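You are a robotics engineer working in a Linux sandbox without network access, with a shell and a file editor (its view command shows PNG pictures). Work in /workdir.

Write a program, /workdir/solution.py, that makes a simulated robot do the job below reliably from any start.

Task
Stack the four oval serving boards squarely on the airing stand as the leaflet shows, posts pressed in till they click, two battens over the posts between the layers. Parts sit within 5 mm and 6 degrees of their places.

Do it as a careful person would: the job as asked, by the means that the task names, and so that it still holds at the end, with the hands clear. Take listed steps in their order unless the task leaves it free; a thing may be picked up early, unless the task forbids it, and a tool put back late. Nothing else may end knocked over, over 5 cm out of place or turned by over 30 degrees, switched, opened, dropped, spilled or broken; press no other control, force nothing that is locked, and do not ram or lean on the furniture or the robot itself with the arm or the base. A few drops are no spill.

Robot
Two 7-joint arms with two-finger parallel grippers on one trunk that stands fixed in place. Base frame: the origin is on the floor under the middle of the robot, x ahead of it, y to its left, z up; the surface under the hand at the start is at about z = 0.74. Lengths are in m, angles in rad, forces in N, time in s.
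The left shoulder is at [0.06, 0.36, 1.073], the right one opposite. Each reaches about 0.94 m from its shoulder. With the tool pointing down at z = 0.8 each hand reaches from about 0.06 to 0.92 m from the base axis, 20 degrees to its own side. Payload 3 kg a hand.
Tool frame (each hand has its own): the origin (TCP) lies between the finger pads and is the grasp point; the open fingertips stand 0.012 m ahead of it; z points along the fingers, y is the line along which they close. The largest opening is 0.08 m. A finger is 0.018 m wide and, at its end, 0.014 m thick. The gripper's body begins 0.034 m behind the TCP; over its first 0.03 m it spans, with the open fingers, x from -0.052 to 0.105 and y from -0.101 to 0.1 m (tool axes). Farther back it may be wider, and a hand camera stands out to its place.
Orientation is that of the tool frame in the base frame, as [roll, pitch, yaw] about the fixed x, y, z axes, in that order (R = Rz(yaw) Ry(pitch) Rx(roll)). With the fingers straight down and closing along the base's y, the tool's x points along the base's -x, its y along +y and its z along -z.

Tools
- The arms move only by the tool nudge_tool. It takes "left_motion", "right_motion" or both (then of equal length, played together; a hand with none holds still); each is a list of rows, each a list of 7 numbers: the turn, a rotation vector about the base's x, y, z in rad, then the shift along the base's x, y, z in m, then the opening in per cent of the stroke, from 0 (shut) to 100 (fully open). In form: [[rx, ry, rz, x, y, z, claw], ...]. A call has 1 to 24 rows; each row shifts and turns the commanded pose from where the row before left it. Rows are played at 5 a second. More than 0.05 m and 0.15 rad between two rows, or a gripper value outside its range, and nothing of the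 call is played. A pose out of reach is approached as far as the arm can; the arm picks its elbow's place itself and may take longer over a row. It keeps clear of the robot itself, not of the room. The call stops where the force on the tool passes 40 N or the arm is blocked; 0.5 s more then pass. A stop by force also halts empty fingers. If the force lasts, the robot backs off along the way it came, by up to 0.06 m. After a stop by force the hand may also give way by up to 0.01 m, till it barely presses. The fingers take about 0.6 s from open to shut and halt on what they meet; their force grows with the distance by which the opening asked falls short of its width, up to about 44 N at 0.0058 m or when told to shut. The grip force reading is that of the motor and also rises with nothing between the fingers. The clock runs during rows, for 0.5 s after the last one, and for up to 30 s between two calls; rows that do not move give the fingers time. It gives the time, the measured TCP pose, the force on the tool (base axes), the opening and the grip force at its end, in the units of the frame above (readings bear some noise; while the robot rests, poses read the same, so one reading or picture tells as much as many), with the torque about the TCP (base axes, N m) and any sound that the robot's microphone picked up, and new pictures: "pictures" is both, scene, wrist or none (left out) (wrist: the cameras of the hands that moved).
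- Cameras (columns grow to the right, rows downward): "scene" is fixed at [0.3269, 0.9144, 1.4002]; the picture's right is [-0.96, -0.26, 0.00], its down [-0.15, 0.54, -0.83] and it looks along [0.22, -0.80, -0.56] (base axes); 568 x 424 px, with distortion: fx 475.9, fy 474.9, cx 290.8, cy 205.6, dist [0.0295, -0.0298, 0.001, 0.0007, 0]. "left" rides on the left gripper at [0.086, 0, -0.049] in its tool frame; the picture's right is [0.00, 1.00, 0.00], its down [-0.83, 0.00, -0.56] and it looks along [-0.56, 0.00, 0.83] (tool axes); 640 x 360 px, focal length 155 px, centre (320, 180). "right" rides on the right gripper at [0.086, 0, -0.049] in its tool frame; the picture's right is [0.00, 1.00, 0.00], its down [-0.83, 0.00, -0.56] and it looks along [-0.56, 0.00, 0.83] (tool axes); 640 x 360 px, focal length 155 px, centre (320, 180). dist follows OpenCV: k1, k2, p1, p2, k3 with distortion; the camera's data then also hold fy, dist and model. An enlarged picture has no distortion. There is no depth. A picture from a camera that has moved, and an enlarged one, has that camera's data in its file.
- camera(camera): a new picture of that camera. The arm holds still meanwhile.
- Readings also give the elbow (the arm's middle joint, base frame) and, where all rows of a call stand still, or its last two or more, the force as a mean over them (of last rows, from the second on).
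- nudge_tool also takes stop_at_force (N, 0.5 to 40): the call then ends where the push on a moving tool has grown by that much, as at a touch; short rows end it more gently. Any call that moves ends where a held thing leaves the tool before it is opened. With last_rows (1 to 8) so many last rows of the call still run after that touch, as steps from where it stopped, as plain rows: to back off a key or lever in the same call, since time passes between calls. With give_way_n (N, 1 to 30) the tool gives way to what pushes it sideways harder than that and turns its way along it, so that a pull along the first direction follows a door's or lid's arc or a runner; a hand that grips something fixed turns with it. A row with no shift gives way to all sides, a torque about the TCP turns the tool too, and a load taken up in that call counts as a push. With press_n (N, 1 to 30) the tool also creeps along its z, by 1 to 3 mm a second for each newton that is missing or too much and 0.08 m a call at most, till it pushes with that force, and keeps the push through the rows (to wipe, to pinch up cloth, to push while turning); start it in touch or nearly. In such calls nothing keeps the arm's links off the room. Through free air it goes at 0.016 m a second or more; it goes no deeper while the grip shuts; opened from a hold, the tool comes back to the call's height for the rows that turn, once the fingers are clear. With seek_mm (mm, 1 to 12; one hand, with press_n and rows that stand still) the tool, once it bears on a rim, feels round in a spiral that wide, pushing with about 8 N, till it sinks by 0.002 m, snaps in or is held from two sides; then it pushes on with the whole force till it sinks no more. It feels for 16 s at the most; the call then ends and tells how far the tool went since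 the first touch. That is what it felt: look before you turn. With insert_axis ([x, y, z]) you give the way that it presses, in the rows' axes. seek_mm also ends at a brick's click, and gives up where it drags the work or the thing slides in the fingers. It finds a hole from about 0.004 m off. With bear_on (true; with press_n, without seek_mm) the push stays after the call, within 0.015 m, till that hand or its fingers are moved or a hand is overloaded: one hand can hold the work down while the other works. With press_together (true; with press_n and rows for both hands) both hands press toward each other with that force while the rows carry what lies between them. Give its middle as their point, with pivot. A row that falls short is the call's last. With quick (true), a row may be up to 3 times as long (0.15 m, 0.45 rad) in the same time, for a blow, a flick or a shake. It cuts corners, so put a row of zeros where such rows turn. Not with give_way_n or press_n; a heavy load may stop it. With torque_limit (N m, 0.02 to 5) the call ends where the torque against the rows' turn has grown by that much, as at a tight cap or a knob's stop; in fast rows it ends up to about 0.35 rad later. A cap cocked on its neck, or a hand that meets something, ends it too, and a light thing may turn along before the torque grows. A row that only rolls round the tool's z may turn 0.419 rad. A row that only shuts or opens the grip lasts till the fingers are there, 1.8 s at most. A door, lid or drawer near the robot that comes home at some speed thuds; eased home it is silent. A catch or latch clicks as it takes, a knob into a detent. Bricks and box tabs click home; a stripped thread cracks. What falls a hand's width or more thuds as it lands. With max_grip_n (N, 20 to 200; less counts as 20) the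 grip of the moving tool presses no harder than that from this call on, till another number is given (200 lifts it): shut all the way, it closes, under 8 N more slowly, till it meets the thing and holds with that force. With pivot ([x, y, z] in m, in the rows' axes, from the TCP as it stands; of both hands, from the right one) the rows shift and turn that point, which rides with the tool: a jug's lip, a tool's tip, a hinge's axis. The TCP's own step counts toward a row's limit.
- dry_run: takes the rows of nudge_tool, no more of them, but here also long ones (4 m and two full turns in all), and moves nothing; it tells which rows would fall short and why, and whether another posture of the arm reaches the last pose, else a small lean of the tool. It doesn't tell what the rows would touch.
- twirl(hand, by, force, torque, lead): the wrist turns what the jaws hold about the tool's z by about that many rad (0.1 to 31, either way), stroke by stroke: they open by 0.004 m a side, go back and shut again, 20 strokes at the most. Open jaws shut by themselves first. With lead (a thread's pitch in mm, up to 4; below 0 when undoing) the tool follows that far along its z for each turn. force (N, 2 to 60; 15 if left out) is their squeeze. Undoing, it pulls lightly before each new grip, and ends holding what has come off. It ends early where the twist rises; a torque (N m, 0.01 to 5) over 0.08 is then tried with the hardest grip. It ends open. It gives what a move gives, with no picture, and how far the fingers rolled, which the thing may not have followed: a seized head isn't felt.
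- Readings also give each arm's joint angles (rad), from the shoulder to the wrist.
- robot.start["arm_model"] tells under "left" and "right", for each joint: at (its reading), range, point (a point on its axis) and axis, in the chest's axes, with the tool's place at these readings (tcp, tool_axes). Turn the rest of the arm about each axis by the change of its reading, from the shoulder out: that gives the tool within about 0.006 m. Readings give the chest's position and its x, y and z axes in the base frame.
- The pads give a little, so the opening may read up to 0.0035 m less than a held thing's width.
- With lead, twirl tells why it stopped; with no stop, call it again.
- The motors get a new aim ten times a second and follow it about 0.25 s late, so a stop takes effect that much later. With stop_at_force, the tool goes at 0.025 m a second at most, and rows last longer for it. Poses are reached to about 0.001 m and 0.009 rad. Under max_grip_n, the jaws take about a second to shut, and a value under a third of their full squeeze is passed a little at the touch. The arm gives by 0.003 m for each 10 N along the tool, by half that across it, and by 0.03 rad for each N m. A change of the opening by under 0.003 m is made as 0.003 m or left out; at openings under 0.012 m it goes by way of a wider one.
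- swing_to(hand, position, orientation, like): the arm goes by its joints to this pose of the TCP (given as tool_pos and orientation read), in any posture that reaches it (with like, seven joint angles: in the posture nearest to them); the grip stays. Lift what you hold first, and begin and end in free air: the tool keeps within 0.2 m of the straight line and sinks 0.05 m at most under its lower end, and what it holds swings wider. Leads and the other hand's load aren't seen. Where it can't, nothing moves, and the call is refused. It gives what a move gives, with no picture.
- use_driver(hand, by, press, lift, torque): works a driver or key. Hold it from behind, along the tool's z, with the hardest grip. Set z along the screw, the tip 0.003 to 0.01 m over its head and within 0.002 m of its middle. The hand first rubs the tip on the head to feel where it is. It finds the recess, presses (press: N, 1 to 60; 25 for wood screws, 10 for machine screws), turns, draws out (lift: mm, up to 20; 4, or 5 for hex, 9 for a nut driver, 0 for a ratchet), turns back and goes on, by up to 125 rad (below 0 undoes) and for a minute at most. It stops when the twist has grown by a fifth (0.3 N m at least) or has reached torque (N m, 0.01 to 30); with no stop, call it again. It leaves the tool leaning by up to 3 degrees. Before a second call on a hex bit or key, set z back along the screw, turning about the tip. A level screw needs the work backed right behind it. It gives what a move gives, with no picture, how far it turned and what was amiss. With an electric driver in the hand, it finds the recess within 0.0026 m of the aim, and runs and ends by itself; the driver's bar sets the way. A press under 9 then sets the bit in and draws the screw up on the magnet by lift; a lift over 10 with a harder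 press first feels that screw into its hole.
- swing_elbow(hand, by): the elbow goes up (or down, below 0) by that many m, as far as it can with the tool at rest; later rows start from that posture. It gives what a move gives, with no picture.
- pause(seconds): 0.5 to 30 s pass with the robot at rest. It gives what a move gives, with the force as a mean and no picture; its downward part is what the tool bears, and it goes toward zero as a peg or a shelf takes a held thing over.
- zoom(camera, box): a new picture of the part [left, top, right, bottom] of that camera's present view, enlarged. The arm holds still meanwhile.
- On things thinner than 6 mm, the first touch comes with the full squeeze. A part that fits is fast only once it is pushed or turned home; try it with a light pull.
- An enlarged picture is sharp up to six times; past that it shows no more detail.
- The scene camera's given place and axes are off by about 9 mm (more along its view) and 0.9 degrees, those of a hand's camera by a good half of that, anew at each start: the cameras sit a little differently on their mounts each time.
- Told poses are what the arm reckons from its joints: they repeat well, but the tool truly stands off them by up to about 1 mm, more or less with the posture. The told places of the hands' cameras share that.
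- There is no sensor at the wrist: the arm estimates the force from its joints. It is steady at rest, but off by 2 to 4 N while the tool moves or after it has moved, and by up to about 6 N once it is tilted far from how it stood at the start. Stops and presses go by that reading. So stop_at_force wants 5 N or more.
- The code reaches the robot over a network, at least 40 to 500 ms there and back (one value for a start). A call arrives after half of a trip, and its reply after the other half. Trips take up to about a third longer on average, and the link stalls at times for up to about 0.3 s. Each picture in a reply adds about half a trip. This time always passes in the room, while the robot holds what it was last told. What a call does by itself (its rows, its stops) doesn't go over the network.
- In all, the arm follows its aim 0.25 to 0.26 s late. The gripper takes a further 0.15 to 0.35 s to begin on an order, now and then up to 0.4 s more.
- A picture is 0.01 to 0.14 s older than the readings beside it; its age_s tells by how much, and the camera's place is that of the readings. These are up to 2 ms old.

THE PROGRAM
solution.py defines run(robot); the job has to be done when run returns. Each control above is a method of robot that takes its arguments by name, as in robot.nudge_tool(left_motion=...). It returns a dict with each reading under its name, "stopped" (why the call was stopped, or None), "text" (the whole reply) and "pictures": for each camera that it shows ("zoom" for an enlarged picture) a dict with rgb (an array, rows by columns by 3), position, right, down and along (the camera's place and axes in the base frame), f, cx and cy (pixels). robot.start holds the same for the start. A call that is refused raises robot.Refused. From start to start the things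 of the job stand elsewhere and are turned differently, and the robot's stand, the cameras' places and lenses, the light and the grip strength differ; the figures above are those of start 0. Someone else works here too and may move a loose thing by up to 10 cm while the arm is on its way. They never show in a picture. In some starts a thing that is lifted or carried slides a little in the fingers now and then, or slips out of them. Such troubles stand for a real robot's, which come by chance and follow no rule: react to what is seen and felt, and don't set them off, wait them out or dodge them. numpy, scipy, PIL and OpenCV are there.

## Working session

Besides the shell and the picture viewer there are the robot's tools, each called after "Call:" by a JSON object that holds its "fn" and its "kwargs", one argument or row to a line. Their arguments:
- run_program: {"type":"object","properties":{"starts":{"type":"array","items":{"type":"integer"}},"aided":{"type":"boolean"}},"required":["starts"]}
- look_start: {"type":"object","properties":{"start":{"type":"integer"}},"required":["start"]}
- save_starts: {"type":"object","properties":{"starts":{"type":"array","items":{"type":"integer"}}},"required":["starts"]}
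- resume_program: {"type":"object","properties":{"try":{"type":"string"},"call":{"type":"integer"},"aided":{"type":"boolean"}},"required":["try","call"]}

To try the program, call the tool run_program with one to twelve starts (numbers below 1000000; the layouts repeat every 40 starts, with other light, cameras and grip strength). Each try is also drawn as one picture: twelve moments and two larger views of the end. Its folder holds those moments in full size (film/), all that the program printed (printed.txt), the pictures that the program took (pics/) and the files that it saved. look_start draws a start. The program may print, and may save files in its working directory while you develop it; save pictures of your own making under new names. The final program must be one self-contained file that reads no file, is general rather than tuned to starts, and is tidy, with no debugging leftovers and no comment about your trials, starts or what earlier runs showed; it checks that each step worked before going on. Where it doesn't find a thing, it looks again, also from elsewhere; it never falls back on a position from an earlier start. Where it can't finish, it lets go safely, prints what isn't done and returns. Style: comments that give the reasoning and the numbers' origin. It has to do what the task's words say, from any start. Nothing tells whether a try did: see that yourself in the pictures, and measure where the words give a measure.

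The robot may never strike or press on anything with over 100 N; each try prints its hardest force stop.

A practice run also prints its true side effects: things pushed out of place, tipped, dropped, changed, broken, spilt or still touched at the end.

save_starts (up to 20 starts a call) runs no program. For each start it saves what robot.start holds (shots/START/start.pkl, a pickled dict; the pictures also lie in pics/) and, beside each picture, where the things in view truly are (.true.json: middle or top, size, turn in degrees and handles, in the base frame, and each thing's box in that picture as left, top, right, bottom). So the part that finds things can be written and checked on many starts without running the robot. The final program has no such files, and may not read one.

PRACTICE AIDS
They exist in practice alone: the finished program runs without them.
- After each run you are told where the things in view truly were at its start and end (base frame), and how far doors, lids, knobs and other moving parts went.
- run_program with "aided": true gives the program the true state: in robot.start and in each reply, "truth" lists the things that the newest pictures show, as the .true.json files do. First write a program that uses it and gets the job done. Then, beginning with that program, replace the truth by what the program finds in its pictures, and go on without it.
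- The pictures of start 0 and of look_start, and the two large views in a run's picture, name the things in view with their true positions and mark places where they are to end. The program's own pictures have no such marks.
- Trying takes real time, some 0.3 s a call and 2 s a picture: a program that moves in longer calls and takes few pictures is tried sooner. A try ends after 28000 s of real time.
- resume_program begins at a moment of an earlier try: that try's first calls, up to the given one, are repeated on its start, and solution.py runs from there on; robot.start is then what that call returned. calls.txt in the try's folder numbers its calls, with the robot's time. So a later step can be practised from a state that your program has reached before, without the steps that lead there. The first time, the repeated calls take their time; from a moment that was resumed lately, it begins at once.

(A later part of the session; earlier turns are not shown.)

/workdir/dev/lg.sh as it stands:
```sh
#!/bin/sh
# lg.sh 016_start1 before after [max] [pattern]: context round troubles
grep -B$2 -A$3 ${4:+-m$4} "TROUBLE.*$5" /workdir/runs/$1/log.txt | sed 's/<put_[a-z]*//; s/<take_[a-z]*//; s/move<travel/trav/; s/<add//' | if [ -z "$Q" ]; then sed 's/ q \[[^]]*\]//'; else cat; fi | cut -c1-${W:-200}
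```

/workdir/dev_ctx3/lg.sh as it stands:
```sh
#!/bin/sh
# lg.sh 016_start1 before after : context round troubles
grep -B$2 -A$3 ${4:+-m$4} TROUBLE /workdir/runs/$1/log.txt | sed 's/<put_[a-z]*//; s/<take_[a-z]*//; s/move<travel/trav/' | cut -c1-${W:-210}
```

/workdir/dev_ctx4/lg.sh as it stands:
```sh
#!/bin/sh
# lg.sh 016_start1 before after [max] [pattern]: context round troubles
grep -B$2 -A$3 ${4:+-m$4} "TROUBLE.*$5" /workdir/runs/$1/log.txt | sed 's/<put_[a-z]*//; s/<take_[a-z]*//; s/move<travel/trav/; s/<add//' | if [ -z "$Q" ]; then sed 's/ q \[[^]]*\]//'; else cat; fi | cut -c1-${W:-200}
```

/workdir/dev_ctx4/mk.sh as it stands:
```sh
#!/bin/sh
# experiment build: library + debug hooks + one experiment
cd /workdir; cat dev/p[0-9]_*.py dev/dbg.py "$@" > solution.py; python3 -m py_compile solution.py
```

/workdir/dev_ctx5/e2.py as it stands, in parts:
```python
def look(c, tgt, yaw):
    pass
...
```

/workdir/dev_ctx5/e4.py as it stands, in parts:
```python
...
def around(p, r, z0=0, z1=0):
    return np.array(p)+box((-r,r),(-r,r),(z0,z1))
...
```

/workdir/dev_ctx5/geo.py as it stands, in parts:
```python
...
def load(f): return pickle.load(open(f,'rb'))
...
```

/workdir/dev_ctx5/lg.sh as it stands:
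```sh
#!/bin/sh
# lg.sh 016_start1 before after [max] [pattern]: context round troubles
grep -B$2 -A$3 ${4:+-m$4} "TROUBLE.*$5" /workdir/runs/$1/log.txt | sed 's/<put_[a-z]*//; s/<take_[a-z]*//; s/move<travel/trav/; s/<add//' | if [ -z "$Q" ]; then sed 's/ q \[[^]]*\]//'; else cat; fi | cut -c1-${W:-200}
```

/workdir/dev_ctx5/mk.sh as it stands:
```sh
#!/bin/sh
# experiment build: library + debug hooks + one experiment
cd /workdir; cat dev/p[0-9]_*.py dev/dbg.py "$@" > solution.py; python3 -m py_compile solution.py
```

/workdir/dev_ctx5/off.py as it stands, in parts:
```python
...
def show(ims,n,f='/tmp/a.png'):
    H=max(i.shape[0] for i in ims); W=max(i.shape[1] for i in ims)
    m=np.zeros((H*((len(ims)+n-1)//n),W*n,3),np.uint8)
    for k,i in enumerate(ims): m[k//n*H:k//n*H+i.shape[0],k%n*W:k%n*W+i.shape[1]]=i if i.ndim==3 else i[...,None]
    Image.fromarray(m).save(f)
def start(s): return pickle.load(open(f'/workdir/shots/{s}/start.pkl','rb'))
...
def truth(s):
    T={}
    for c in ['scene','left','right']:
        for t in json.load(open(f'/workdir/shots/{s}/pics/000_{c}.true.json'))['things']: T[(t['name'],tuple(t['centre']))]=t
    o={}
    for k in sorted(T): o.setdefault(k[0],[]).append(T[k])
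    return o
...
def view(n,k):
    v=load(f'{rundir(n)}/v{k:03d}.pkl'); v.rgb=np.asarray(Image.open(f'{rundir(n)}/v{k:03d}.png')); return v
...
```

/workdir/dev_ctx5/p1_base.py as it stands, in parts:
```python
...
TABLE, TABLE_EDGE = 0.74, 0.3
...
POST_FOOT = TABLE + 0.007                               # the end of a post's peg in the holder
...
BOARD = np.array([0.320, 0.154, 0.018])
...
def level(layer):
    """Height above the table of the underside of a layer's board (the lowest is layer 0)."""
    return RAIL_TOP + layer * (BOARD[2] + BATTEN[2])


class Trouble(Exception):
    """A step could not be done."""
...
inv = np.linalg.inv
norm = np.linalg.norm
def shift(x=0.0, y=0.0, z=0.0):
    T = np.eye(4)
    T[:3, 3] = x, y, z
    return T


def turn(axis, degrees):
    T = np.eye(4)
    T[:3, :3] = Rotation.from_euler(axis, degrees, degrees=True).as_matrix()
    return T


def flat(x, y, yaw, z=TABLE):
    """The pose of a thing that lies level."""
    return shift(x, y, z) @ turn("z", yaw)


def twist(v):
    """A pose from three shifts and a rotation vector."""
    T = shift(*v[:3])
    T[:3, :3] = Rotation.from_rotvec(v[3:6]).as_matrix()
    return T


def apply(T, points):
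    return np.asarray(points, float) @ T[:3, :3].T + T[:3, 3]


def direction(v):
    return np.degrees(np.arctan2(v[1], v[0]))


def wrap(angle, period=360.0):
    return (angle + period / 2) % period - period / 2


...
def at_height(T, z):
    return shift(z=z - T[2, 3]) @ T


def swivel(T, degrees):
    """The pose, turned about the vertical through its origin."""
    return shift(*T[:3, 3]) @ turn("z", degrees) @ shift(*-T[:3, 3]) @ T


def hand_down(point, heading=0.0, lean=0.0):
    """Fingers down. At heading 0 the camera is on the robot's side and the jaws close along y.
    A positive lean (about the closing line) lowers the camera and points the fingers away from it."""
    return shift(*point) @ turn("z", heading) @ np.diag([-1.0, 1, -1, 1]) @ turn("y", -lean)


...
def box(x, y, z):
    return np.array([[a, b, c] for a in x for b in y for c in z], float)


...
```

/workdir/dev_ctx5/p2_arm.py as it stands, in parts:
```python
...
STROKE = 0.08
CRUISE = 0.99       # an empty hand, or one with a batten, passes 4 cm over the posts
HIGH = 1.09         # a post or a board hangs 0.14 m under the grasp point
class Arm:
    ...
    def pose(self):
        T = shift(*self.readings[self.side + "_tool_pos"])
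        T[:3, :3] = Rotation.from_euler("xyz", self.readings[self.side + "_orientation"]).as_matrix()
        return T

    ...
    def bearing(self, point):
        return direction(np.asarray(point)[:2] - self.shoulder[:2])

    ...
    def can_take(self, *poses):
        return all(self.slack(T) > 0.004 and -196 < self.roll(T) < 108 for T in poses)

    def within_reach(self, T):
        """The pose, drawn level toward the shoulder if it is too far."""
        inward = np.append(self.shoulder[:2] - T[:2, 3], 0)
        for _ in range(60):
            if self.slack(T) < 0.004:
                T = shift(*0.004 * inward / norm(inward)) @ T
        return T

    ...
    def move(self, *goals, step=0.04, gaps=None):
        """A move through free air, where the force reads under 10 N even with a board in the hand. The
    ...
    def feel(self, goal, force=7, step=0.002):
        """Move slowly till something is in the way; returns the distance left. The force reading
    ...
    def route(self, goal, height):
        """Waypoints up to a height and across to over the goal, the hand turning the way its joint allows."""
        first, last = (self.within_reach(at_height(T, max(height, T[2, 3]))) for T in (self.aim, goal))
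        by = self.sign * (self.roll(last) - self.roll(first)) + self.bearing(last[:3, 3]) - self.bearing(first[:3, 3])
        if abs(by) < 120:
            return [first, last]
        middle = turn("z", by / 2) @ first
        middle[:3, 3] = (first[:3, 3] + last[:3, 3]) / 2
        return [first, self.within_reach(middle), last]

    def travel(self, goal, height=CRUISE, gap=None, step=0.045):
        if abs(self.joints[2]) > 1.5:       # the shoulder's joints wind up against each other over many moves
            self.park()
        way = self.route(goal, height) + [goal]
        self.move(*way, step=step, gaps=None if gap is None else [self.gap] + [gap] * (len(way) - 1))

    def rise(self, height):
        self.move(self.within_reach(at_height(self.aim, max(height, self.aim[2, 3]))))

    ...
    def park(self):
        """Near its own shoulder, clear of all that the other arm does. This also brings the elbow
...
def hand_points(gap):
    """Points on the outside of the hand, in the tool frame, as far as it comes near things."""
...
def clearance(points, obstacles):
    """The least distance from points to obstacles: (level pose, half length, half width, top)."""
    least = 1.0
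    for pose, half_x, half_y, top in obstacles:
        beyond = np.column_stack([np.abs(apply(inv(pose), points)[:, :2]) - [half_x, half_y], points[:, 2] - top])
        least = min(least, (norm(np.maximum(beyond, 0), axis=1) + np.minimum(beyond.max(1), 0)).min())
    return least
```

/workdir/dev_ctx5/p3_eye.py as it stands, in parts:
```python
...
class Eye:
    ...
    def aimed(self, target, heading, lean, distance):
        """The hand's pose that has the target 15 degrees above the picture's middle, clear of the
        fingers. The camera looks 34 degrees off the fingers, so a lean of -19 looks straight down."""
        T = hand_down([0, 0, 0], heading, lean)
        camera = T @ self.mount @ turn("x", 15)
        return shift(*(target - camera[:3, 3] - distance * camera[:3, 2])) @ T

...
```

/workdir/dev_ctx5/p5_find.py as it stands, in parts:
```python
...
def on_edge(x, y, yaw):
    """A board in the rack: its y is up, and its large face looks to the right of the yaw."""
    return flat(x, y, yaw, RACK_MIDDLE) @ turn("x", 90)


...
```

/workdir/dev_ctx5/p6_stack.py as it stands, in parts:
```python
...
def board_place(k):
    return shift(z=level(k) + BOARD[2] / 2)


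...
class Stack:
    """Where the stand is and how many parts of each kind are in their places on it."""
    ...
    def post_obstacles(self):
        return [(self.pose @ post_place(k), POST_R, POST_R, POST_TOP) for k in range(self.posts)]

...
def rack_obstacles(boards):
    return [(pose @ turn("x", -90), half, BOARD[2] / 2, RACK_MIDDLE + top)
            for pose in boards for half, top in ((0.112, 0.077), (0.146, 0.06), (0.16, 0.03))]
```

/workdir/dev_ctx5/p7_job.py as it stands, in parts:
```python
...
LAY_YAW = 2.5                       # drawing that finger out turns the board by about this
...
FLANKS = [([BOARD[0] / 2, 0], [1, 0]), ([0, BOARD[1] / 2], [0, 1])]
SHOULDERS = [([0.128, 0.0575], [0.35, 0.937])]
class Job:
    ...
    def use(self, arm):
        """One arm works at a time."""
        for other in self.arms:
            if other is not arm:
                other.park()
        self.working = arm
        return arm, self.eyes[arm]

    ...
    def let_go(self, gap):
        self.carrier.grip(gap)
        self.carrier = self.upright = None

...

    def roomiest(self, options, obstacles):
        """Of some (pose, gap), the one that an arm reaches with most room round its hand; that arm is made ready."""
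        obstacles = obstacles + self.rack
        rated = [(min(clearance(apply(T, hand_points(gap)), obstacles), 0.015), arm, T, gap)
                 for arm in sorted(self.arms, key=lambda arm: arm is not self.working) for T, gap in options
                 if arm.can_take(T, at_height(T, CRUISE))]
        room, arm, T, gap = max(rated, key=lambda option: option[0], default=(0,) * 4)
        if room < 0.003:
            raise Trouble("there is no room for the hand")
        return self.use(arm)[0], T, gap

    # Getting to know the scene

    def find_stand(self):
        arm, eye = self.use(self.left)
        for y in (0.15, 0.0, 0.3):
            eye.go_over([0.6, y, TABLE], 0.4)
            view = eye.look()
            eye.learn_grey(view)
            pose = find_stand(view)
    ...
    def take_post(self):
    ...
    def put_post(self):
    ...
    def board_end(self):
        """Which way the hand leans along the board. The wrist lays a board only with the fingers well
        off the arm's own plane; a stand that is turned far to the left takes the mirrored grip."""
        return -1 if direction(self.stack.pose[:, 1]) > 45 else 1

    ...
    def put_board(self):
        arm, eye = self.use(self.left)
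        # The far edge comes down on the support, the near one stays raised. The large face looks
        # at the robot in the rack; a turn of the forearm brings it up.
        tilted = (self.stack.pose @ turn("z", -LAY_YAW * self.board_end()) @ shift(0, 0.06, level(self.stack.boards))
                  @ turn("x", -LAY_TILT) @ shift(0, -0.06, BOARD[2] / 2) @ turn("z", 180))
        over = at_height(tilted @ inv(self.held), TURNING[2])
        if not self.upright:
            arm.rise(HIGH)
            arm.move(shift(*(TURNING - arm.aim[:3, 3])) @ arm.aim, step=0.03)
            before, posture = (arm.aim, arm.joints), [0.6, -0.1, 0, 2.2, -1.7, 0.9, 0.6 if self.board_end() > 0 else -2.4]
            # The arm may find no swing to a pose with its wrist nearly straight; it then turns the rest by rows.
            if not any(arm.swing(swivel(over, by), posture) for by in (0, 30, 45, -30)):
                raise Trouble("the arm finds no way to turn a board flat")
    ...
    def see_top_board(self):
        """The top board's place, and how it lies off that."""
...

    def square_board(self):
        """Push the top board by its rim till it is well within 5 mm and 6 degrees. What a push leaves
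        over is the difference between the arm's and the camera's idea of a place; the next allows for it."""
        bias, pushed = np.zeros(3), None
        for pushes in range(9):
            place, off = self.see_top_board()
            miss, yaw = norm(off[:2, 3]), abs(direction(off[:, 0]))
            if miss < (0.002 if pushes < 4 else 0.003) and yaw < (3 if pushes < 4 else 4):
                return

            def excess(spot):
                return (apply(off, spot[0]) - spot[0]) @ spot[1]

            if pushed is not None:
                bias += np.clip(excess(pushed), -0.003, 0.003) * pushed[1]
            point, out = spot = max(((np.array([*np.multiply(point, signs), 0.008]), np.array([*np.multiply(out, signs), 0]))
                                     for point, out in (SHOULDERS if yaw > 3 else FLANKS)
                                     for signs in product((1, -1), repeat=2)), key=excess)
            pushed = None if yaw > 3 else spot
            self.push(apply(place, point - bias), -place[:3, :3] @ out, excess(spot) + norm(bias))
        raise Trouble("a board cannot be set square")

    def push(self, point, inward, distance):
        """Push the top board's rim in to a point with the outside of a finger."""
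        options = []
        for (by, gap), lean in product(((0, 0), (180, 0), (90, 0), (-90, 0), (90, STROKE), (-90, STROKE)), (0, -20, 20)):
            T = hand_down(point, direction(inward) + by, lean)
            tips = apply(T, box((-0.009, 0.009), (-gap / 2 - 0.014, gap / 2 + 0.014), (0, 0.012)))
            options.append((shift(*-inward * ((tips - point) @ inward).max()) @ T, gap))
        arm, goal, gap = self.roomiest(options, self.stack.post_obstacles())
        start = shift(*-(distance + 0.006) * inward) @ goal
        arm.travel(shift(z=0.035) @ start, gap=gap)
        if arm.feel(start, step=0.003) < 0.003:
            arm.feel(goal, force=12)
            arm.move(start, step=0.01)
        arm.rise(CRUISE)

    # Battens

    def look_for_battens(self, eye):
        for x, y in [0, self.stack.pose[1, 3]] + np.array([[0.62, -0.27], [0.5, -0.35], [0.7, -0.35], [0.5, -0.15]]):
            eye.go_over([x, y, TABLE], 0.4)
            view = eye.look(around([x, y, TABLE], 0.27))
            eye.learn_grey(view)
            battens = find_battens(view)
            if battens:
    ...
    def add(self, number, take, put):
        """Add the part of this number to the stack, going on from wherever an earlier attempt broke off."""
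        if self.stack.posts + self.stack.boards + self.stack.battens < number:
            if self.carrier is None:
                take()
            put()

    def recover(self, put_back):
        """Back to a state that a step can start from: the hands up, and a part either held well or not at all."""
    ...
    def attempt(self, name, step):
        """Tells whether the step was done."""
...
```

```bash
cd /workdir; for d in runs/021_* runs/022_*; do echo $d $(grep -E "STEP squaring|FIT.*see_top_board" $d/log.txt | grep -v refit | awk '/STEP/{n=$4; f=1; next} f{f=0; sub(/.* d /,""); sub(/ at .*/,""); gsub(/\[ */,"["); print "|" $0}' | tr -d '\n' | tr -s ' '); done
```

```text
runs/021_start11
runs/021_start12 |[-1.9 -3.9 -0.5] [-0. -0.1 0.5]|[-0.1 -0.7 -0.6] [-0. -0.1 0.2]|[0.7 1. -0.8] [-0. -0.1 -0.2]|[2.7 -2.3 -0.8] [-0. -0.1 1.1]
runs/021_start13 |[0. -0.6 -0.4] [-0. -0. 0.6]|[2.8 0.2 -0.8] [0. -0. 1.3]|[-0.4 -0.2 -0.9] [-0. -0. 0.6]|[-1.4 -0.5 -0.6] [0. -0. 0.3]
runs/021_start15 |[-2.4 3.2 -0.2] [0.1 -0. 0. ]|[-1.6 2.1 -0.5] [0. -0. -0.5]|[-0.8 0.9 -0. ] [0. -0. -0.5]|[-0.1 1. -0.8] [0. -0. -0.2]
runs/021_start2 |[-1.7 0.3 -0.6] [0. -0.1 0.8]|[-0.7 -0.1 -0.5] [0. -0.1 1. ]|[-2.3 1.2 -0.7] [0. -0.1 1.8]|[-1.4 -0.5 -0.4] [0. -0.1 1. ]
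runs/021_start28 |[-5.4 -4.7 -0.9] [-0. 0. -1.9]|[-6.2 -4. -0.9] [-0. 0. -2.6]|[-4.8 -2.8 -1.4] [-0. 0. -2.5]|[-5.3 -3. -1.3] [-0. 0. -1.5]
runs/021_start3 |[-3.2 1.8 -0.5] [-0. -0. -0.9]|[-1.5 4.8 -0.7] [0. -0. -1.3]|[-2. 0.5 -0.8] [0. -0. -0.9]|[-3. 3.8 -0.8] [-0. -0. 1.1]
runs/021_start33 |[1.5 -2. -0.2] [-0. 0. -1.]|[3.2 -0.3 -0.2] [0. 0. -1.2]|[3.3 -1.8 -0.4] [-0. -0. -0.5]|[1.2 -0.4 -0.2] [-0. -0. -0.4]
runs/021_start5
runs/021_start6 |[3.5 1. -0.3] [0. 0. 0.9]|[2.9 2.7 -0.3] [0. -0. 1.1]|[1.5 1.2 -0.5] [0. -0. 0.7]|[-1.1 -2.4 -0.4] [-0. -0. -0.2]
runs/021_start7 |[4.6 -0.2 -0.3] [0. 0. -0.5]|[2.4 4.8 -0.5] [0. 0. -1.4]|[3. 2.2 -0.5] [-0. 0. 0.]|[3.6 1.6 -0.4] [-0. -0. -1.]
runs/021_start9 |[1.3 -1.1 -0.1] [0. -0. -0.8]|[1.2 0.7 0.1] [0. -0. -0.6]|[-3.3 4. 0. ] [0. -0. -1.2]|[1.7 -1.3 -0.1] [-0. -0. -0.6]
runs/022_start14 |[2.5 -3.3 -0.9] [0. -0. -0.5]|[1.9 -3.8 -0.9] [-0. -0. -0.]|[1.8 -4.9 -0.6] [-0. -0. -1.1]|[1.3 -2.8 -0.7] [-0. -0. -0.9]
runs/022_start16 |[-0.4 2.8 -0.2] [0. -0. -1.7]|[3. 6.5 -0.2] [0. -0. -0.1]|[3.5 3.4 -0.3] [0. -0. 0.6]|[2.6 8.8 -0.3] [0. -0.1 -0.4]
runs/022_start17
runs/022_start18 |[2.2 -3.2 -0.8] [-0. 0. 1.]|[1.3 -1.9 -0.8] [-0. -0. -1.9]|[0.3 -0.4 -0.9] [-0. -0. 0.9]|[0.5 0.1 -0.9] [0. -0. 1.1]
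runs/022_start19 |[0.4 -1.3 -0.8] [0. -0. -1.2]|[0.7 -1.2 -0.7] [0. -0. -0.6]|[1.3 -0.4 -0.9] [-0. -0. -0.8]|[1.8 -1.5 -1. ] [-0. -0. -1.6]
runs/022_start20 |[1. -3. -0.1] [-0. -0. -2.4]|[2.1 2.6 -0. ] [0. -0. -2.2]|[1.9 -0. -0.2] [-0. -0. -1.]|[1.9 -3.2 -0.3] [-0. -0. -0.3]
runs/022_start21 |[1.9 -0.3 -0.4] [0. -0. -1.5]|[1.7 2.3 -0.6] [0. -0. -2.6]|[1.2 -1.9 -0.5] [0. -0. -1.3]|[1.5 -1.2 -0.9] [0. -0. -1.6]
runs/022_start22 |[0.9 -5. 0.4] [-0. -0. 0.8]|[2.3 -0.6 0.1] [0. -0. -0.1]|[0.1 -1.2 -0. ] [-0. -0. 0.2]|[1.8 -1.2 -0.1] [-0. -0. 0.2]
runs/022_start23 |[-3.6 2.3 -0.1] [0. -0. -0.2]
runs/022_start24 |[1.5 -1.9 -0.3] [0. -0.1 -1.5]|[-0. 0.7 -0.4] [0. -0.1 -2.1]|[0.9 -0.3 -0.2] [0. -0. -1.8]|[1.6 3.4 -0.5] [0. -0. -1.9]
runs/022_start25 |[2. -4.3 -0.9] [-0. -0. -0.2]
runs/022_start5 |[-1.1 -1. -0.7] [-0. -0. -1.5]|[0.5 -1.9 -0.6] [0. -0. -1.2]|[1.4 -2.6 -0.7] [-0. -0. -2.4]|[1.9 0.6 -1.1] [0. -0. -1.5]
```

```bash
cd /workdir; cat > dev/t11.py <<'E'
exec(open('/workdir/dev/off.py').read())
def opts(point,inward,leans):
    options=[]
    for (by, gap), lean in product(((0, 0), (180, 0), (90, 0), (-90, 0), (90, STROKE), (-90, STROKE)), leans):
        T = hand_down(point, direction(inward) + by, lean)
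        tips = apply(T, box((-0.009, 0.009), (-gap / 2 - 0.014, gap / 2 + 0.014), (0, 0.012)))
        options.append((shift(*-inward * ((tips - point) @ inward).max()) @ T, gap,by,lean))
    return options
for s in range(40):
    T=truth(s); S=start(s)
    R=types.SimpleNamespace(start=S); job=Job(R)
    st=T['airing stand'][0]; pose=flat(*st['centre'][:2],st['yaw'])
    job.stack=Stack(pose @ turn("z", 180 * (abs(wrap(direction(pose[:, 1]) - 40)) > 90))); job.stack.posts=4
    boards=sorted([on_edge(*t['centre'][:2],t['yaw']) for t in T['oval serving board']],key=lambda p:p[0,3])
    out=[]
    for layer in range(3):
        rack=rack_obstacles(boards[layer+1:]); place=job.stack.pose@board_place(layer); o=[]
        for pt,n in (([-.16,0],[-1,0]),([-.14,.048],[-.84,.55]),([-.14,-.048],[-.84,-.55]),([-.128,.0575],[-.35,.937]),([-.128,-.0575],[-.35,-.937])):
            point=apply(place,[*pt,.008]); inward=-place[:3,:3]@[*n,0]
            r=max([(min(clearance(apply(shift(*-d*inward)@Tp,hand_points(g)),job.stack.post_obstacles()+rack) for d in (0,.01)),by,lean) for Tp,g,by,lean in opts(point,inward,(0,-20,20)) for arm in job.arms if arm.can_take(Tp,at_height(Tp,CRUISE))],default=(-1,0,0))
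            o.append('%3.0f'%(r[0]*1000))
        out.append(' '.join(o))
    print('%2d'%s,' | '.join(out), 'gap %.0f'%(1000*clearance(apply(job.stack.pose,[[-.16,0,.06]]),rack_obstacles(boards[1:]))))
E
python3 dev/t11.py
```

```text
 0  -5  -4  -6   9  13 |   0   4  10   9  25 |   7  20  32  12  26 gap 33
 1  64  37  37  25  25 |  64  37  37  25  25 |  65  37  37  26  26 gap 255
 2  30   0  37   8  25 |  58  28  37  25  25 |  65  36  37  26  26 gap 127
 3  64  28  37  15  25 |  64  36  37  20  25 |  65  36  37  23  26 gap 184
 4  43  13  37  21  25 |  64  28  37  25  25 |  65  36  37  26  26 gap 140
 5  54  28  37  -4  25 |  64  36  37   8  25 |  65  36  37  23  26 gap 151
 6  -8  -8  -7  -5  -4 |  -8  -8   7  -5  13 |  18  -2  35  11  26 gap 11
 7  11   7  -3  20  13 |  18  13  11  20  24 |  29  18  30  23  26 gap 62
 8  31  -3  37  -6  25 |  54  25  37  -3  25 |  65  36  37  13  26 gap 67
 9  -8  -4  -7  12  -4 |  -6  -4  -3  16  13 |   9  17  35  16  26 gap 21
10  12  -2  24  13  25 |  31   5  37  18  25 |  54  21  37  26  26 gap 63
11  -8  -7  -7  -5  -4 |  -8  -6   4  -5  13 |  20   0  37  12  26 gap 9
12  23  17  30  25  25 |  48  17  37  25  25 |  65  29  37  26  26 gap 94
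13  -5  -7  -3  -5  13 |   9  -3  30  -5  25 |  42   5  37  12  26 gap 29
14  -2  -4  -3  20  13 |   6  -2  -1  20  18 |  13  17  24  23  26 gap 43
15  10  -3  37  -7  25 |  51   4  37  -3  25 |  56  37  37   0  26 gap 53
16  54  -2  37  -4  25 |  64  31  37   8  25 |  65  36  37  23  26 gap 129
17  17  11  -2  20  25 |  18  13   9  20  25 |  30  23  25  23  26 gap 70
18  23  -3  37  -5  25 |  54  10  37  -3  25 |  64  37  37  10  26 gap 67
19  52  -2  37  -4  25 |  63  28  37  -3  25 |  65  36  37  21  26 gap 109
20  54  -2  37  -4  25 |  64  28  37   8  25 |  65  36  37  26  26 gap 126
21  14   3  17  -5  25 |  18   5  24  -3  25 |  38  12  37  12  26 gap 67
22  17  -2  20  -4  25 |  18   0  37  -3  25 |  49  12  37  13  26 gap 72
23  -8  -6  -7  -5  -4 |  -8  -4   0  -5  11 |  11   1  27  12  24 gap 17
24  -7   9  -3  25  -4 |  17  17  -2  25  13 |  36  23  30  26  26 gap 64
25  -3  -4   4  23  18 |  18  12  32  25  25 |  49  23  37  26  26 gap 28
26  -8  -4  24  -5  25 |  18   0  37  -3  25 |  49  20  37  14  26 gap 35
27  -8  -7  -3  -8  16 |   7  -3  33  -5  25 |  41   0  37   3  26 gap 22
28  64  37  37  25  25 |  64  37  37  25  25 |  65  37  37  26  26 gap 330
29  -9  -9  -3  -8   9 |   9  -7  25  -5  25 |  45   1  37   1  26 gap 11
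30   3   3  -2  12  13 |  18  13  20  12  25 |  24  23  37  12  26 gap 57
31  -8  -8  24  -6  13 |  25  -3  37  -4  25 |  54  13  37   6  26 gap 14
32  36  -4  37  -4  25 |  54  27  37  -3  25 |  65  36  37  13  26 gap 80
33   1  -2   4  23  25 |  18   4  37  25  25 |  48  17  37  26  26 gap 49
34  -7  -4  -8  15  -4 |  -5  -4   3  22  14 |  16  17  37  26  26 gap 21
35  17  -2  37  -5  25 |  54   0  37   7  25 |  65  29  37  12  26 gap 63
36  -2  -4  13   8  25 |  19  14  37  12  25 |  56  23  37  14  26 gap 42
37  31  -3  37  -4  25 |  54  12  37  -3  25 |  65  36  37  13  26 gap 82
38  41  -3  37  -4  25 |  54  28  37  -3  25 |  65  36  37  16  26 gap 97
39  34  -3  37  -4  25 |  54  28  37  -3  25 |  65  36  37  26  26 gap 80
```

```bash
cd /workdir; grep -l "slipped out" runs/*/printed.txt | while read f; do echo $f $(grep "slipped out" $f); done; grep -n "LOOK.*look_for_posts" runs/021_start11/log.txt | head -6;  grep -n "LOOK.*look_for_posts" runs/022_start17/log.txt | head -4; ls runs/021_start11 | grep -v "^v"; ls runs/021_start11/film
```

```text
31:   LOOK 9 left look_for_posts<take_post<add zoom 1.0
33:   LOOK 10 left look_for_posts<take_post<add zoom 1.0
54:   LOOK 12 left look_for_posts<take_post<add zoom 1.0
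56:   LOOK 13 left look_for_posts<take_post<add zoom 1.0
127:   LOOK 24 left look_for_posts<take_post<add zoom 1.0
129:   LOOK 25 left look_for_posts<take_post<add zoom 1.0
33:   LOOK 9 left look_for_posts<take_post<add zoom 1.0
35:   LOOK 10 left look_for_posts<take_post<add zoom 1.0
51:   LOOK 12 left look_for_posts<take_post<add zoom 1.0
53:   LOOK 13 left look_for_posts<take_post<add zoom 1.0
calls.txt
film
film.png
fits.pkl
log.txt
pics
printed.txt
solution.py
00_0s.png
01_18s.png
02_38s.png
03_61s.png
04_78s.png
05_97s.png
06_127s.png
07_151s.png
08_182s.png
09_218s.png
10_256s.png
11_294s.png
```

```bash
cd /workdir; for f in runs/01[5-9]*/printed.txt runs/02*/printed.txt; do [ -s $f ] && echo "$f: $(sort $f | uniq -c | tr -s ' ' | tr '\n' ';' | cut -c1-230)"; done; python3 - <<'E'
exec(open('/workdir/dev/off.py').read())
show([view('21.11',24).rgb,view('21.11',25).rgb,view('22.17',9).rgb,view('22.17',10).rgb],2)
E
```

```text
runs/015_start0/printed.txt:  1 batten high 0.1; 1 batten high 0.3; 4 batten high 0.5; 1 the fingers met something on the way down;
runs/016_start1/printed.txt:  1 Not done: post 2; 2 a post does not click; 1 the socket or the peg is not to be seen;
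runs/016_start10/printed.txt:  1 Not done: board 1; 1 a board is no longer where it was; 2 the left arm was stopped on its way;
runs/016_start15/printed.txt:  1 a peg does not find its socket;
runs/016_start19/printed.txt:  1 the stand is not to be seen;
runs/016_start28/printed.txt:  1 Not done: batten 6; 3 a batten cannot be taken; 1 a batten is no longer where it was;
runs/016_start8/printed.txt:  1 Not done: batten 5; 3 a batten cannot be taken;
runs/017_start1/printed.txt:  1 batten 3: the right arm was stopped on its way; 1 post 1: a post has slid in the fingers;
runs/017_start15/printed.txt:  1 Not done: board 1, squaring board 1, batten 1, seating batten 1, batten 2, seating batten 2, board 2, squaring board 2, batten 3, seating batten 3, batten 4, seating batten 4, board 3, squaring board 3, batten 5, seating batten
runs/017_start2/printed.txt:  1 Not done: board 1, squaring board 1, batten 1, seating batten 1, batten 2, seating batten 2, board 2, squaring board 2, batten 3, seating batten 3, batten 4, seating batten 4, board 3, squaring board 3, batten 5, seating batten
runs/017_start28/printed.txt:  1 Not done: post 4, finding the battens, board 1, squaring board 1, batten 1, seating batten 1, batten 2, seating batten 2, board 2, squaring board 2, batten 3, seating batten 3, batten 4, seating batten 4, board 3, squaring boar
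runs/017_start33/printed.txt:  1 Not done: board 1, squaring board 1, batten 1, seating batten 1, batten 2, seating batten 2, board 2, squaring board 2, batten 3, seating batten 3, batten 4, seating batten 4, board 3, squaring board 3, batten 5, seating batten
runs/017_start35/printed.txt:  1 batten 3: the fingers met something on the way down;
runs/017_start8/printed.txt:  2 batten 5: a part is not to be seen in the fingers; 5 board 4: the fingers met something on the way down;
runs/019_start33/printed.txt:  1 -0.05 [0.6, -0.1, 0, 2.2, -1.7, 0.9, 0.6] REFUSED it found no way there; nothing moved; 1 0 None OK [1.66, -0.925, -1.148, 2.429, -2.135, 1.107, -0.044] None; 1 0 [0.45, -0.26, -0.23, 2.34, -1.94, 0.41, 0.34] REFUSED it found n
runs/020_start33/printed.txt:  1 back OK [-0.22 -0.25 0.08 2.13 0.4 1.26 1.51] [0.06 0.35 1.4 ]; 1 back from goal refused; 1 by -10 refused; 1 by -20 refused; 1 by 10 refused; 1 by 15 refused; 1 by 20 OK [ 0.38 -0.22 -0.01 2.32 -1.57 0.8 0.26] [0.07 0.36 1.4 ]
runs/021_start11/printed.txt:  1 Not done: post 3, post 4, finding the battens, board 1, squaring board 1, batten 1, seating batten 1, batten 2, seating batten 2, board 2, squaring board 2, batten 3, seating batten 3, batten 4, seating batten 4, board 3, squar
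runs/021_start12/printed.txt:  1 batten 1: a batten is no longer where it was;
runs/021_start15/printed.txt:  1 post 4: the left arm was stopped on its way;
runs/021_start3/printed.txt:  1 batten 5: a batten is no longer where it was; 2 board 4: a board has slid in the fingers;
runs/021_start5/printed.txt:  1 Not done: post 4, finding the battens, board 1, squaring board 1, batten 1, seating batten 1, batten 2, seating batten 2, board 2, squaring board 2, batten 3, seating batten 3, batten 4, seating batten 4, board 3, squaring boar
runs/021_start6/printed.txt:  1 batten 2: the right arm was stopped on its way; 1 board 1: a board does not go down between the posts;
runs/021_start7/printed.txt:  1 finding the stand: the left camera sees too few holes to be calibrated on;
runs/022_start17/printed.txt:  1 Not done: post 3, post 4, finding the battens, board 1, squaring board 1, batten 1, seating batten 1, batten 2, seating batten 2, board 2, squaring board 2, batten 3, seating batten 3, batten 4, seating batten 4, board 3, squar
runs/022_start18/printed.txt:  2 batten 5: the right arm was stopped on its way;
runs/022_start20/printed.txt:  1 batten 4: a batten is no longer where it was; 1 board 3: a board is no longer where it was;
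runs/022_start21/printed.txt:  1 batten 5: the right arm was stopped on its way;
runs/022_start23/printed.txt:  1 Not done: squaring board 1, batten 1, seating batten 1, batten 2, seating batten 2, board 2, squaring board 2, batten 3, seating batten 3, batten 4, seating batten 4, board 3, squaring board 3, batten 5, seating batten 5, batte
runs/022_start25/printed.txt:  1 Not done: board 2, squaring board 2, batten 3, seating batten 3, batten 4, seating batten 4, board 3, squaring board 3, batten 5, seating batten 5, batten 6, seating batten 6, board 4, squaring board 4; 1 batten 1: the left arm
runs/022_start5/printed.txt:  1 batten 5: the fingers met something on the way down;
```

View /tmp/a.png

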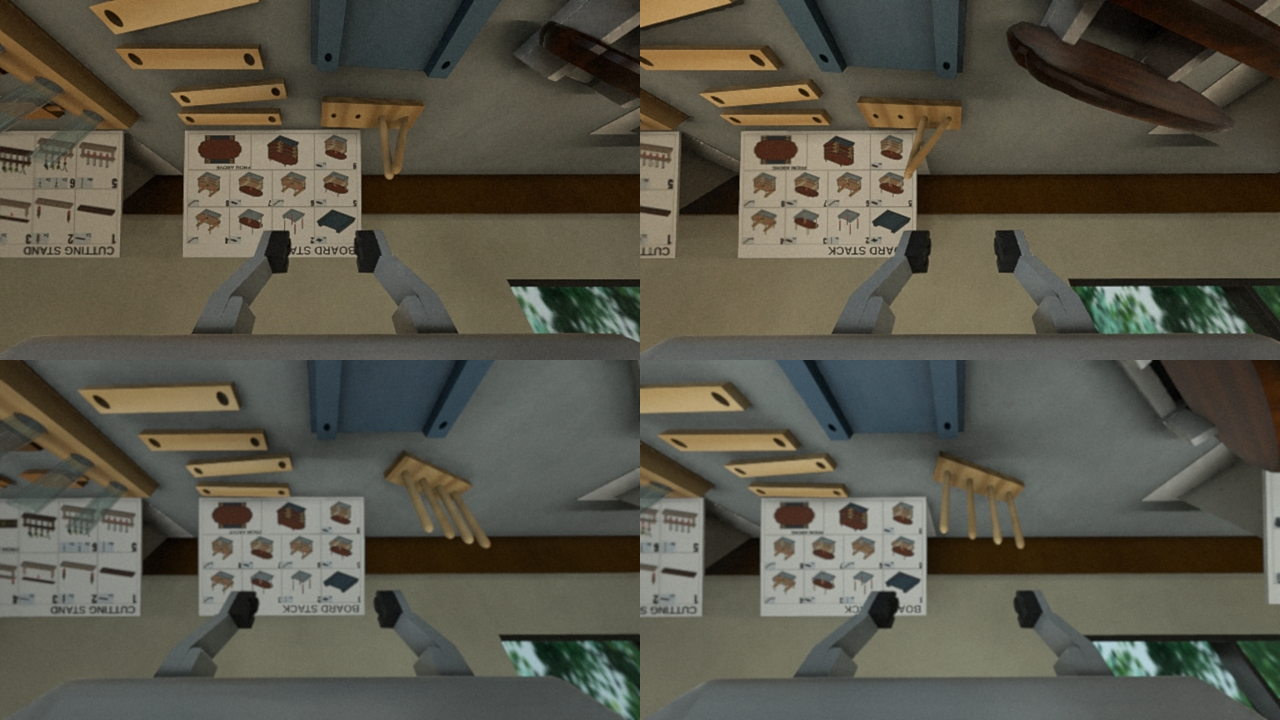

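```bash
cd /workdir; cat runs/017_start28/printed.txt | cut -c1-100 | head -8; W=170 dev/lg.sh 017_start28 5 3 1; echo; W=170 dev/lg.sh 021_start11 5 3 2; echo; W=170 dev/lg.sh 021_start15 5 3 1; python3 - <<'E'
exec(open('/workdir/dev/off.py').read())
for s in range(0,40,1):
    T=truth(s); st=T['airing stand'][0]; 
    P=np.array([t['centre'] for t in T['corner post']]); c=P.mean(0); d=P[np.argmax(P[:,1])]-P[np.argmin(P[:,1])]
    print(s,'stand %.2f %.2f'%tuple(st['centre'][:2]),'holder %.2f %.2f %.0f'%(*c[:2],direction(d)),end=' | ' if s%3<2 else '\n')
print(T.keys())
E
```

```text
post 3: a post has slid in the fingers
post 3: the left arm was stopped on its way
post 4: no post was found
post 4: no post was found
post 4: no post was found
post 4: no post was found
post 4: no post was found
post 4: no post was found
   FIT 24 [19] fit_post share 0.84 d [ 1.2 -1.1  0. ] [0. 0. 0.] at [0.8446 0.262  0.747 ] 0.0
100.4 l 1 move<close_on p [0.8444, 0.2616, 0.9218] F [0.3, -0.2, -2.5] op 0.03 
104.1 l 12 feel<close_on 7 p [0.8439, 0.2624, 0.888] F [-0.1, -0.6, -1.0] op 0.03 
105.5 l 2 grip<close_on p [0.8439, 0.2624, 0.888] F [0.0, -0.8, -0.1] op 0.0141 
106.7 l 3 move p [0.8445, 0.2617, 0.9151] F [-0.6, -1.0, -0.2] op 0.0096 
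TROUBLE a post has slid in the fingers take_post
107.7 l 2 grip<recover p [0.8444, 0.2617, 0.9151] F [-0.6, -1.3, 0.3] op 0.0093 
111.3 l 8 feel<recover 15 p [0.844, 0.262, 0.9902] F [-0.3, 0.0, -1.7] op 0.0093 
112.5 l 3 move<rise<park p [0.8441, 0.2621, 1.0896] F [-0.2, -0.2, -2.0] op 0.0093 

43.0 l 1 move<close_on p [0.8375, 0.2036, 0.923] F [0.8, 0.1, -1.0] op 0.0302 
46.3 l 12 feel<close_on 7 p [0.8379, 0.2035, 0.888] F [-0.6, -2.0, -0.6] op 0.0302 
47.7 l 2 grip<close_on p [0.8378, 0.2035, 0.8879] F [-0.7, -1.9, -0.5] op 0.0138 
49.2 l 3 move p [0.8373, 0.2031, 0.9144] F [0.4, -0.7, -1.5] op 0.0138 
50.7 l 12 trav p [0.8375, 0.2031, 1.0495] F [0.3, -0.2, -0.7] op 0.0 ['stopped in row 4 (left hand): the held thing left the tool; the commanded pose is now the measured 
TROUBLE the left arm was stopped on its way trav
52.0 l 2 grip<recover p [0.8376, 0.2033, 1.0499] F [0.1, 0.7, -0.9] op 0.0 
53.3 l 2 move<rise<park p [0.8377, 0.2028, 1.0907] F [0.2, -0.4, -1.3] op 0.0 
56.7 l SWING park<recover p [0.3794, 0.4804, 1.1199] miss 0.7 op 0.0 
--
   LOOK 28 left look_for_posts zoom 1.0
170.1 l 7 trav<look_for_posts p [0.6612, 0.1469, 1.0298] F [1.2, -1.8, 0.4] op 0.0396 
   LOOK 29 left look_for_posts zoom 1.0
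   FIT 33 [28, 29] fit_post<find_posts<look_for_posts share 0.16 d [-0.5 -0.4  0. ] [0. 0. 0.] at [0.8395 0.1436 0.747 ] 0.0
   FIT 34 [28, 29] fit_post<find_posts<look_for_posts share 0.17 d [-1.4 -4.2  0. ] [0. 0. 0.] at [0.8146 0.1458 0.747 ] 0.0
TROUBLE no post was found look_for_posts
172.2 l 2 move<rise<park p [0.6615, 0.1466, 1.09] F [0.9, -0.2, -0.3] op 0.0396 
174.7 l SWING park<recover p [0.3796, 0.4801, 1.1199] miss 0.4 op 0.0396 
178.7 l 15 trav<look_for_posts p [0.7204, 0.0257, 1.0301] F [1.1, -1.1, 0.6] op 0.0396 

125.3 l 1 move<close_on p [0.7736, 0.0123, 0.9229] F [-1.0, 1.0, 0.7] op 0.0298 
128.3 l 12 feel<close_on 7 p [0.7729, 0.0122, 0.8875] F [-0.6, 0.8, 0.6] op 0.0298 
129.6 l 2 grip<close_on p [0.7731, 0.0121, 0.8875] F [-0.4, 0.8, 0.6] op 0.0139 
130.8 l 3 move p [0.7729, 0.0121, 0.9134] F [-1.9, 0.9, -1.1] op 0.0141 
131.8 l 7 trav p [0.7731, 0.013, 0.9793] F [-1.3, 0.0, -0.5] op 0.0 ['stopped in row 2 (left hand): the held thing left the tool; the commanded pose is now the measured o
TROUBLE the left arm was stopped on its way trav
132.7 l 2 grip<recover p [0.7731, 0.0129, 0.9792] F [-1.2, -0.2, -0.7] op 0.0 
133.7 l 2 feel<recover 15 p [0.7733, 0.0131, 0.99] F [-0.1, 0.5, -0.8] op 0.0 
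134.8 l 3 move<rise<park p [0.7731, 0.0131, 1.09] F [-1.4, 0.8, 0.0] op 0.0 
0 stand 0.62 0.04 holder 0.77 0.07 93 | 1 stand 0.62 0.03 holder 0.84 0.15 91 | 2 stand 0.59 0.16 holder 0.78 0.15 91
3 stand 0.60 0.09 holder 0.77 0.15 86 | 4 stand 0.55 0.12 holder 0.78 0.12 89 | 5 stand 0.58 0.15 holder 0.78 0.10 87
6 stand 0.61 0.17 holder 0.79 0.17 90 | 7 stand 0.62 0.05 holder 0.79 0.06 88 | 8 stand 0.66 0.17 holder 0.83 0.18 90
9 stand 0.61 0.13 holder 0.77 0.16 95 | 10 stand 0.58 0.07 holder 0.78 0.09 88 | 11 stand 0.64 0.13 holder 0.83 0.13 87
12 stand 0.59 0.10 holder 0.78 0.12 90 | 13 stand 0.65 0.05 holder 0.81 0.08 90 | 14 stand 0.60 0.20 holder 0.78 0.16 88
15 stand 0.58 0.10 holder 0.77 0.09 91 | 16 stand 0.60 0.11 holder 0.78 0.12 90 | 17 stand 0.57 0.10 holder 0.78 0.25 69
18 stand 0.64 0.09 holder 0.84 0.13 91 | 19 stand 0.61 0.13 holder 0.77 0.07 88 | 20 stand 0.59 0.19 holder 0.77 0.16 87
21 stand 0.57 0.11 holder 0.76 0.20 77 | 22 stand 0.56 0.12 holder 0.78 0.18 92 | 23 stand 0.56 0.13 holder 0.75 0.13 96
24 stand 0.59 0.15 holder 0.78 0.13 87 | 25 stand 0.57 0.12 holder 0.78 0.12 97 | 26 stand 0.58 0.12 holder 0.76 0.05 91
27 stand 0.64 0.15 holder 0.81 0.17 100 | 28 stand 0.63 0.15 holder 0.85 0.29 83 | 29 stand 0.61 0.14 holder 0.77 0.15 88
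30 stand 0.59 0.06 holder 0.77 0.12 93 | 31 stand 0.61 0.17 holder 0.78 0.18 94 | 32 stand 0.63 0.23 holder 0.79 0.21 90
33 stand 0.66 0.20 holder 0.83 0.18 90 | 34 stand 0.58 0.13 holder 0.77 0.19 90 | 35 stand 0.62 0.23 holder 0.79 0.21 92
36 stand 0.58 0.07 holder 0.78 0.06 92 | 37 stand 0.60 0.17 holder 0.78 0.18 91 | 38 stand 0.56 0.04 holder 0.76 0.03 86
39 stand 0.58 0.27 holder 0.74 0.20 85 | dict_keys(['airing stand', 'corner post', 'glass tube', 'oval serving board', 'spacer batten'])
```

```bash
cd /workdir; python3 - <<'E'
import json
T=json.load(open('shots/17/pics/000_scene.true.json'))
print([k for k in T]); 
seen=set()
for t in T['things']:
    if t['name'] not in seen: seen.add(t['name']); print(t)
E
cat dev/e7.py | head -40; tail -5 runs/022_start16/calls.txt; ls -la --time-style=full-iso runs/022_start*/printed.txt | awk '{print $7,$9}'
```

```text
['time_s', 'things']
{'name': 'airing stand', 'centre': [0.571, 0.104, 0.761], 'size': [0.22, 0.21, 0.042], 'yaw': -89.0, 'tilt': 0, 'foot_top_z': [0.74, 0.782], 'box': [235, 138, 292, 243]}
{'name': 'oval serving board', 'centre': [0.445, 0.55, 0.832], 'size': [0.32, 0.154, 0.018], 'yaw': -117.0, 'tilt': 89, 'foot_top_z': [0.755, 0.909], 'box': [123, 77, 141, 133]}
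{'name': 'spacer batten', 'centre': [0.43, -0.188, 0.75], 'size': [0.026, 0.208, 0.02], 'yaw': -169.0, 'tilt': 0, 'foot_top_z': [0.74, 0.76], 'box': [250, 274, 329, 349]}
{'name': 'corner post', 'centre': [0.803, 0.322, 0.826], 'size': [0.014, 0.014, 0.159], 'yaw': 69.0, 'tilt': 0, 'foot_top_z': [0.747, 0.906], 'box': [292, 54, 298, 98]}
{'name': 'glass tube', 'centre': [0.595, -0.405, 0.818], 'size': [0.025, 0.025, 0.145], 'yaw': 90.0, 'tilt': 0, 'foot_top_z': [0.746, 0.891], 'box': [412, 313, 437, 349]}
def run(robot):
    R,L,Rt,le,re,stand=setup(robot)
    go(Rt,hand_down([.4,-.45,1.1],0,0))
    go(L,hand_down([.55,.1,1.1],0,0))
    def where():
        r=robot.camera(camera='scene')
        log([(t['name'][:6],t['centre'],t['yaw']) for t in r['truth'] if t['name']=='airing stand' or 'serving' in t['name'] and t['centre'][1]<.2])
    for k,(n,d) in enumerate([(8,(0,.008,0)),(15,(0,.008,0)),(15,(.006,0,0)),(22,(-.006,-.008,0)),(15,(0,0,4))]):
        G=hand_down([.617,.043,.8+.012],-89)
        go(L,at_height(G,.98),shift(z=.008)@G,gaps=[.08,.08])
        L.play([[0]*6+[100]]*2+[[0,0,np.radians(d[2])/5,d[0]/5,d[1]/5,0,100]]*5+[[0]*6+[100]]*2,press_n=n)
        L.aim=L.pose; go(L,shift(z=.03)@L.aim); L.play([[0]*6+[100]]); 
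        go(L,at_height(L.aim,.98)); where()
449 836.1 s nudge_tool
450 840.7 s nudge_tool
451 840.8 s zoom
452 841.8 s nudge_tool
453 844.5 s swing_to
23:28:26.794920648 runs/022_start14/printed.txt
23:28:25.623315090 runs/022_start16/printed.txt
23:31:52.939323834 runs/022_start17/printed.txt
23:38:22.872572506 runs/022_start18/printed.txt
23:28:26.276223257 runs/022_start19/printed.txt
23:37:28.439337985 runs/022_start20/printed.txt
23:38:01.720932107 runs/022_start21/printed.txt
23:28:10.315006761 runs/022_start22/printed.txt
23:32:27.583325295 runs/022_start23/printed.txt
23:28:10.531611316 runs/022_start24/printed.txt
23:37:34.111338224 runs/022_start25/printed.txt
23:38:12.904583496 runs/022_start5/printed.txt
```

```bash
cd /workdir; python3 - <<'E'
import re
p='dev/p2_arm.py'; s=open(p).read()
old=s[s.index("        if abs(by) < 120:"):s.index("    def travel(")]
new='''        rest = Rotation.from_matrix((inv(swivel(first, by)) @ last)[:3, :3]).as_rotvec()
        way = last[:3, 3] - first[:3, 3]
        parts = np.linspace(0, 1, 2 + int(abs(by) / 30))      # the wrist strays 2 mm at most between them
        return [self.within_reach(shift(*t * way) @ swivel(first, t * by) @ twist([0, 0, 0, *t * rest])) for t in parts]

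'''
s=s.replace(old,new); open(p,'w').write(s)

p='dev/p7_job.py'; s=open(p).read()
old=s[s.index("    def square_board(self):"):s.index("    # Battens")]
new='''    def square_board(self):
        """Push the top board by its rim till it is well within 5 mm and 6 degrees. What a push leaves
        over is the difference between the arm's and the camera's idea of a place; the next allows for it."""
        bias, pushed = np.zeros(3), None
        for pushes in range(9):
            place, off = self.see_top_board()
            miss, yaw = norm(off[:2, 3]), abs(direction(off[:, 0]))
            if miss < (0.002 if pushes < 4 else 0.003) and yaw < (3 if pushes < 4 else 4):
                return

            def excess(spot):
                return (apply(off, spot[0]) - spot[0]) @ spot[1]

            if pushed is not None:
                bias += np.clip(excess(pushed), -0.003, 0.003) * pushed[1]
            spots = [(np.array([*np.multiply(point, signs), 0.008]), np.array([*np.multiply(out, signs), 0]))
                     for point, out in (SHOULDERS if yaw > 3 else FLANKS) for signs in product((1, -1), repeat=2)]
            for point, out in sorted(spots, key=excess, reverse=True):
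                distance = excess((point, out))
                if distance > 0.0012 and self.push(apply(place, point - bias), -place[:3, :3] @ out, distance + norm(bias)):
                    pushed = None if yaw > 3 else (point, out)
                    break
            else:
                break
        if miss > 0.0045 or yaw > 5:
            raise Trouble("a board cannot be set square")

    def push(self, point, inward, distance):
        """Push the top board's rim in to a point with the outside of a finger; tells whether there was room."""
        options = []
        for (by, gap), lean in product(((0, 0), (180, 0), (90, 0), (-90, 0), (90, STROKE), (-90, STROKE)), (0, -20, 20)):
            T = hand_down(point, direction(inward) + by, lean)
            tips = apply(T, box((-0.009, 0.009), (-gap / 2 - 0.014, gap / 2 + 0.014), (0, 0.012)))
            options.append((shift(*-inward * ((tips - point) @ inward).max()) @ T, gap))
        back = shift(*-(distance + 0.006) * inward)
        try:
            arm, goal, gap = self.roomiest(options, self.stack.post_obstacles(), also=back)
        except Trouble:
            return False
        arm.travel(shift(z=0.035) @ back @ goal, gap=gap)
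        if arm.feel(back @ goal, step=0.003) < 0.003:
            arm.feel(goal, force=12)
            arm.move(back @ goal, step=0.01)
        arm.rise(CRUISE)
        return True

'''
s=s.replace(old,new)
old=s[s.index("    def roomiest("):s.index("    # Getting to know the scene")]
new='''    def roomiest(self, options, obstacles, also=np.eye(4)):
        """Of some (pose, gap), the one that an arm reaches with most room round its hand, also when
        the pose is moved as given; that arm is made ready."""
        def room(T, gap):
            return min(clearance(apply(pose, hand_points(gap)), obstacles + self.rack) for pose in (T, also @ T))

        rated = [(min(room(T, gap), 0.015), arm, T, gap)
                 for arm in sorted(self.arms, key=lambda arm: arm is not self.working) for T, gap in options
                 if arm.can_take(T, at_height(T, CRUISE))]
        most, arm, T, gap = max(rated, key=lambda option: option[0], default=(0,) * 4)
        if most < 0.003:
            raise Trouble("there is no room for the hand")
        return self.use(arm)[0], T, gap

'''
s=s.replace(old,new)
old='''        # The far edge comes down on the support, the near one stays raised. The large face looks
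        # at the robot in the rack; a turn of the forearm brings it up.
        tilted = (self.stack.pose @ turn("z", -LAY_YAW * self.board_end()) @ shift(0, 0.06, level(self.stack.boards))
'''
new='''        # A board lands within about 4 mm. If the rack leaves no room to push it back from that end, it is
        # laid a little toward the other.
        aside = 0.003 * (clearance(apply(self.stack.pose, [[-BOARD[0] / 2, 0, 0]]), self.rack) < 0.07)
        # The far edge comes down on the support, the near one stays raised. The large face looks
        # at the robot in the rack; a turn of the forearm brings it up.
        tilted = (self.stack.pose @ turn("z", -LAY_YAW * self.board_end()) @ shift(aside, 0.06, level(self.stack.boards))
'''
assert old in s
s=s.replace(old,new)
open(p,'w').write(s)
E
cat > dev/e22.py <<'E'
def run(robot):
    job=Job(robot); job.attempt('stand',job.find_stand)
    arm,eye=job.use(job.left)
    rng=np.random.default_rng(int(abs(arm.readings['right_tool_pos'][0])*1e4))
    scenes=[]
    def posts():
        r=robot.camera(camera='scene')
        return [t for t in r['truth'] if t['name']=='corner post']
    def views():
        target=np.array([job.stack.pose[0,3]+.17,job.stack.pose[1,3],TABLE+.07]); vs=[]; seen={}
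        for by in (75,25,-25,-75):
            arm.travel(arm.within_reach(eye.aimed(target,by+arm.bearing(target)*.5,20,.34)),gap=.08)
            vs.append(eye.look(around(target,.17,.07,.1)).number)
            for t in robot.camera(camera='left')['truth']:
                if t['name']=='corner post': seen[tuple(t['centre'])]=t
        arm.park()
        for t in posts(): seen[tuple(t['centre'])]=t
        scenes.append(dict(views=vs,posts=list(seen.values()),stand=job.stack.pose,placed=job.stack.posts))
        _pk.dump(scenes,open('scenes.pkl','wb'))
        return sorted([flat(*t['centre'][:2],0,POST_FOOT) for t in seen.values() if t['tilt']<3 and abs(t['centre'][2]-.826)<.003],key=lambda p:rng.random())
    job.expected=views()
    first=rng.integers(0,2)
    for k in range(4):
        if not job.expected: break
        try:
            job.take_post()
            if k<first:
                job.put_post(); continue
            z=rng.uniform(.97,1.09)
            arm.move(arm.within_reach(at_height(arm.aim,z)))
            if rng.random()<.25: arm.move(shift(*rng.uniform(-.08,0,1),*rng.uniform(-.05,.05,1))@at_height(arm.aim,HIGH))
            job.let_go(.03); arm.rise(HIGH)
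        except Trouble as e: print(e); job.recover(True)
        job.expected=views()
E
sh dev/mk.sh dev/e22.py
```

```text
(no output)
```

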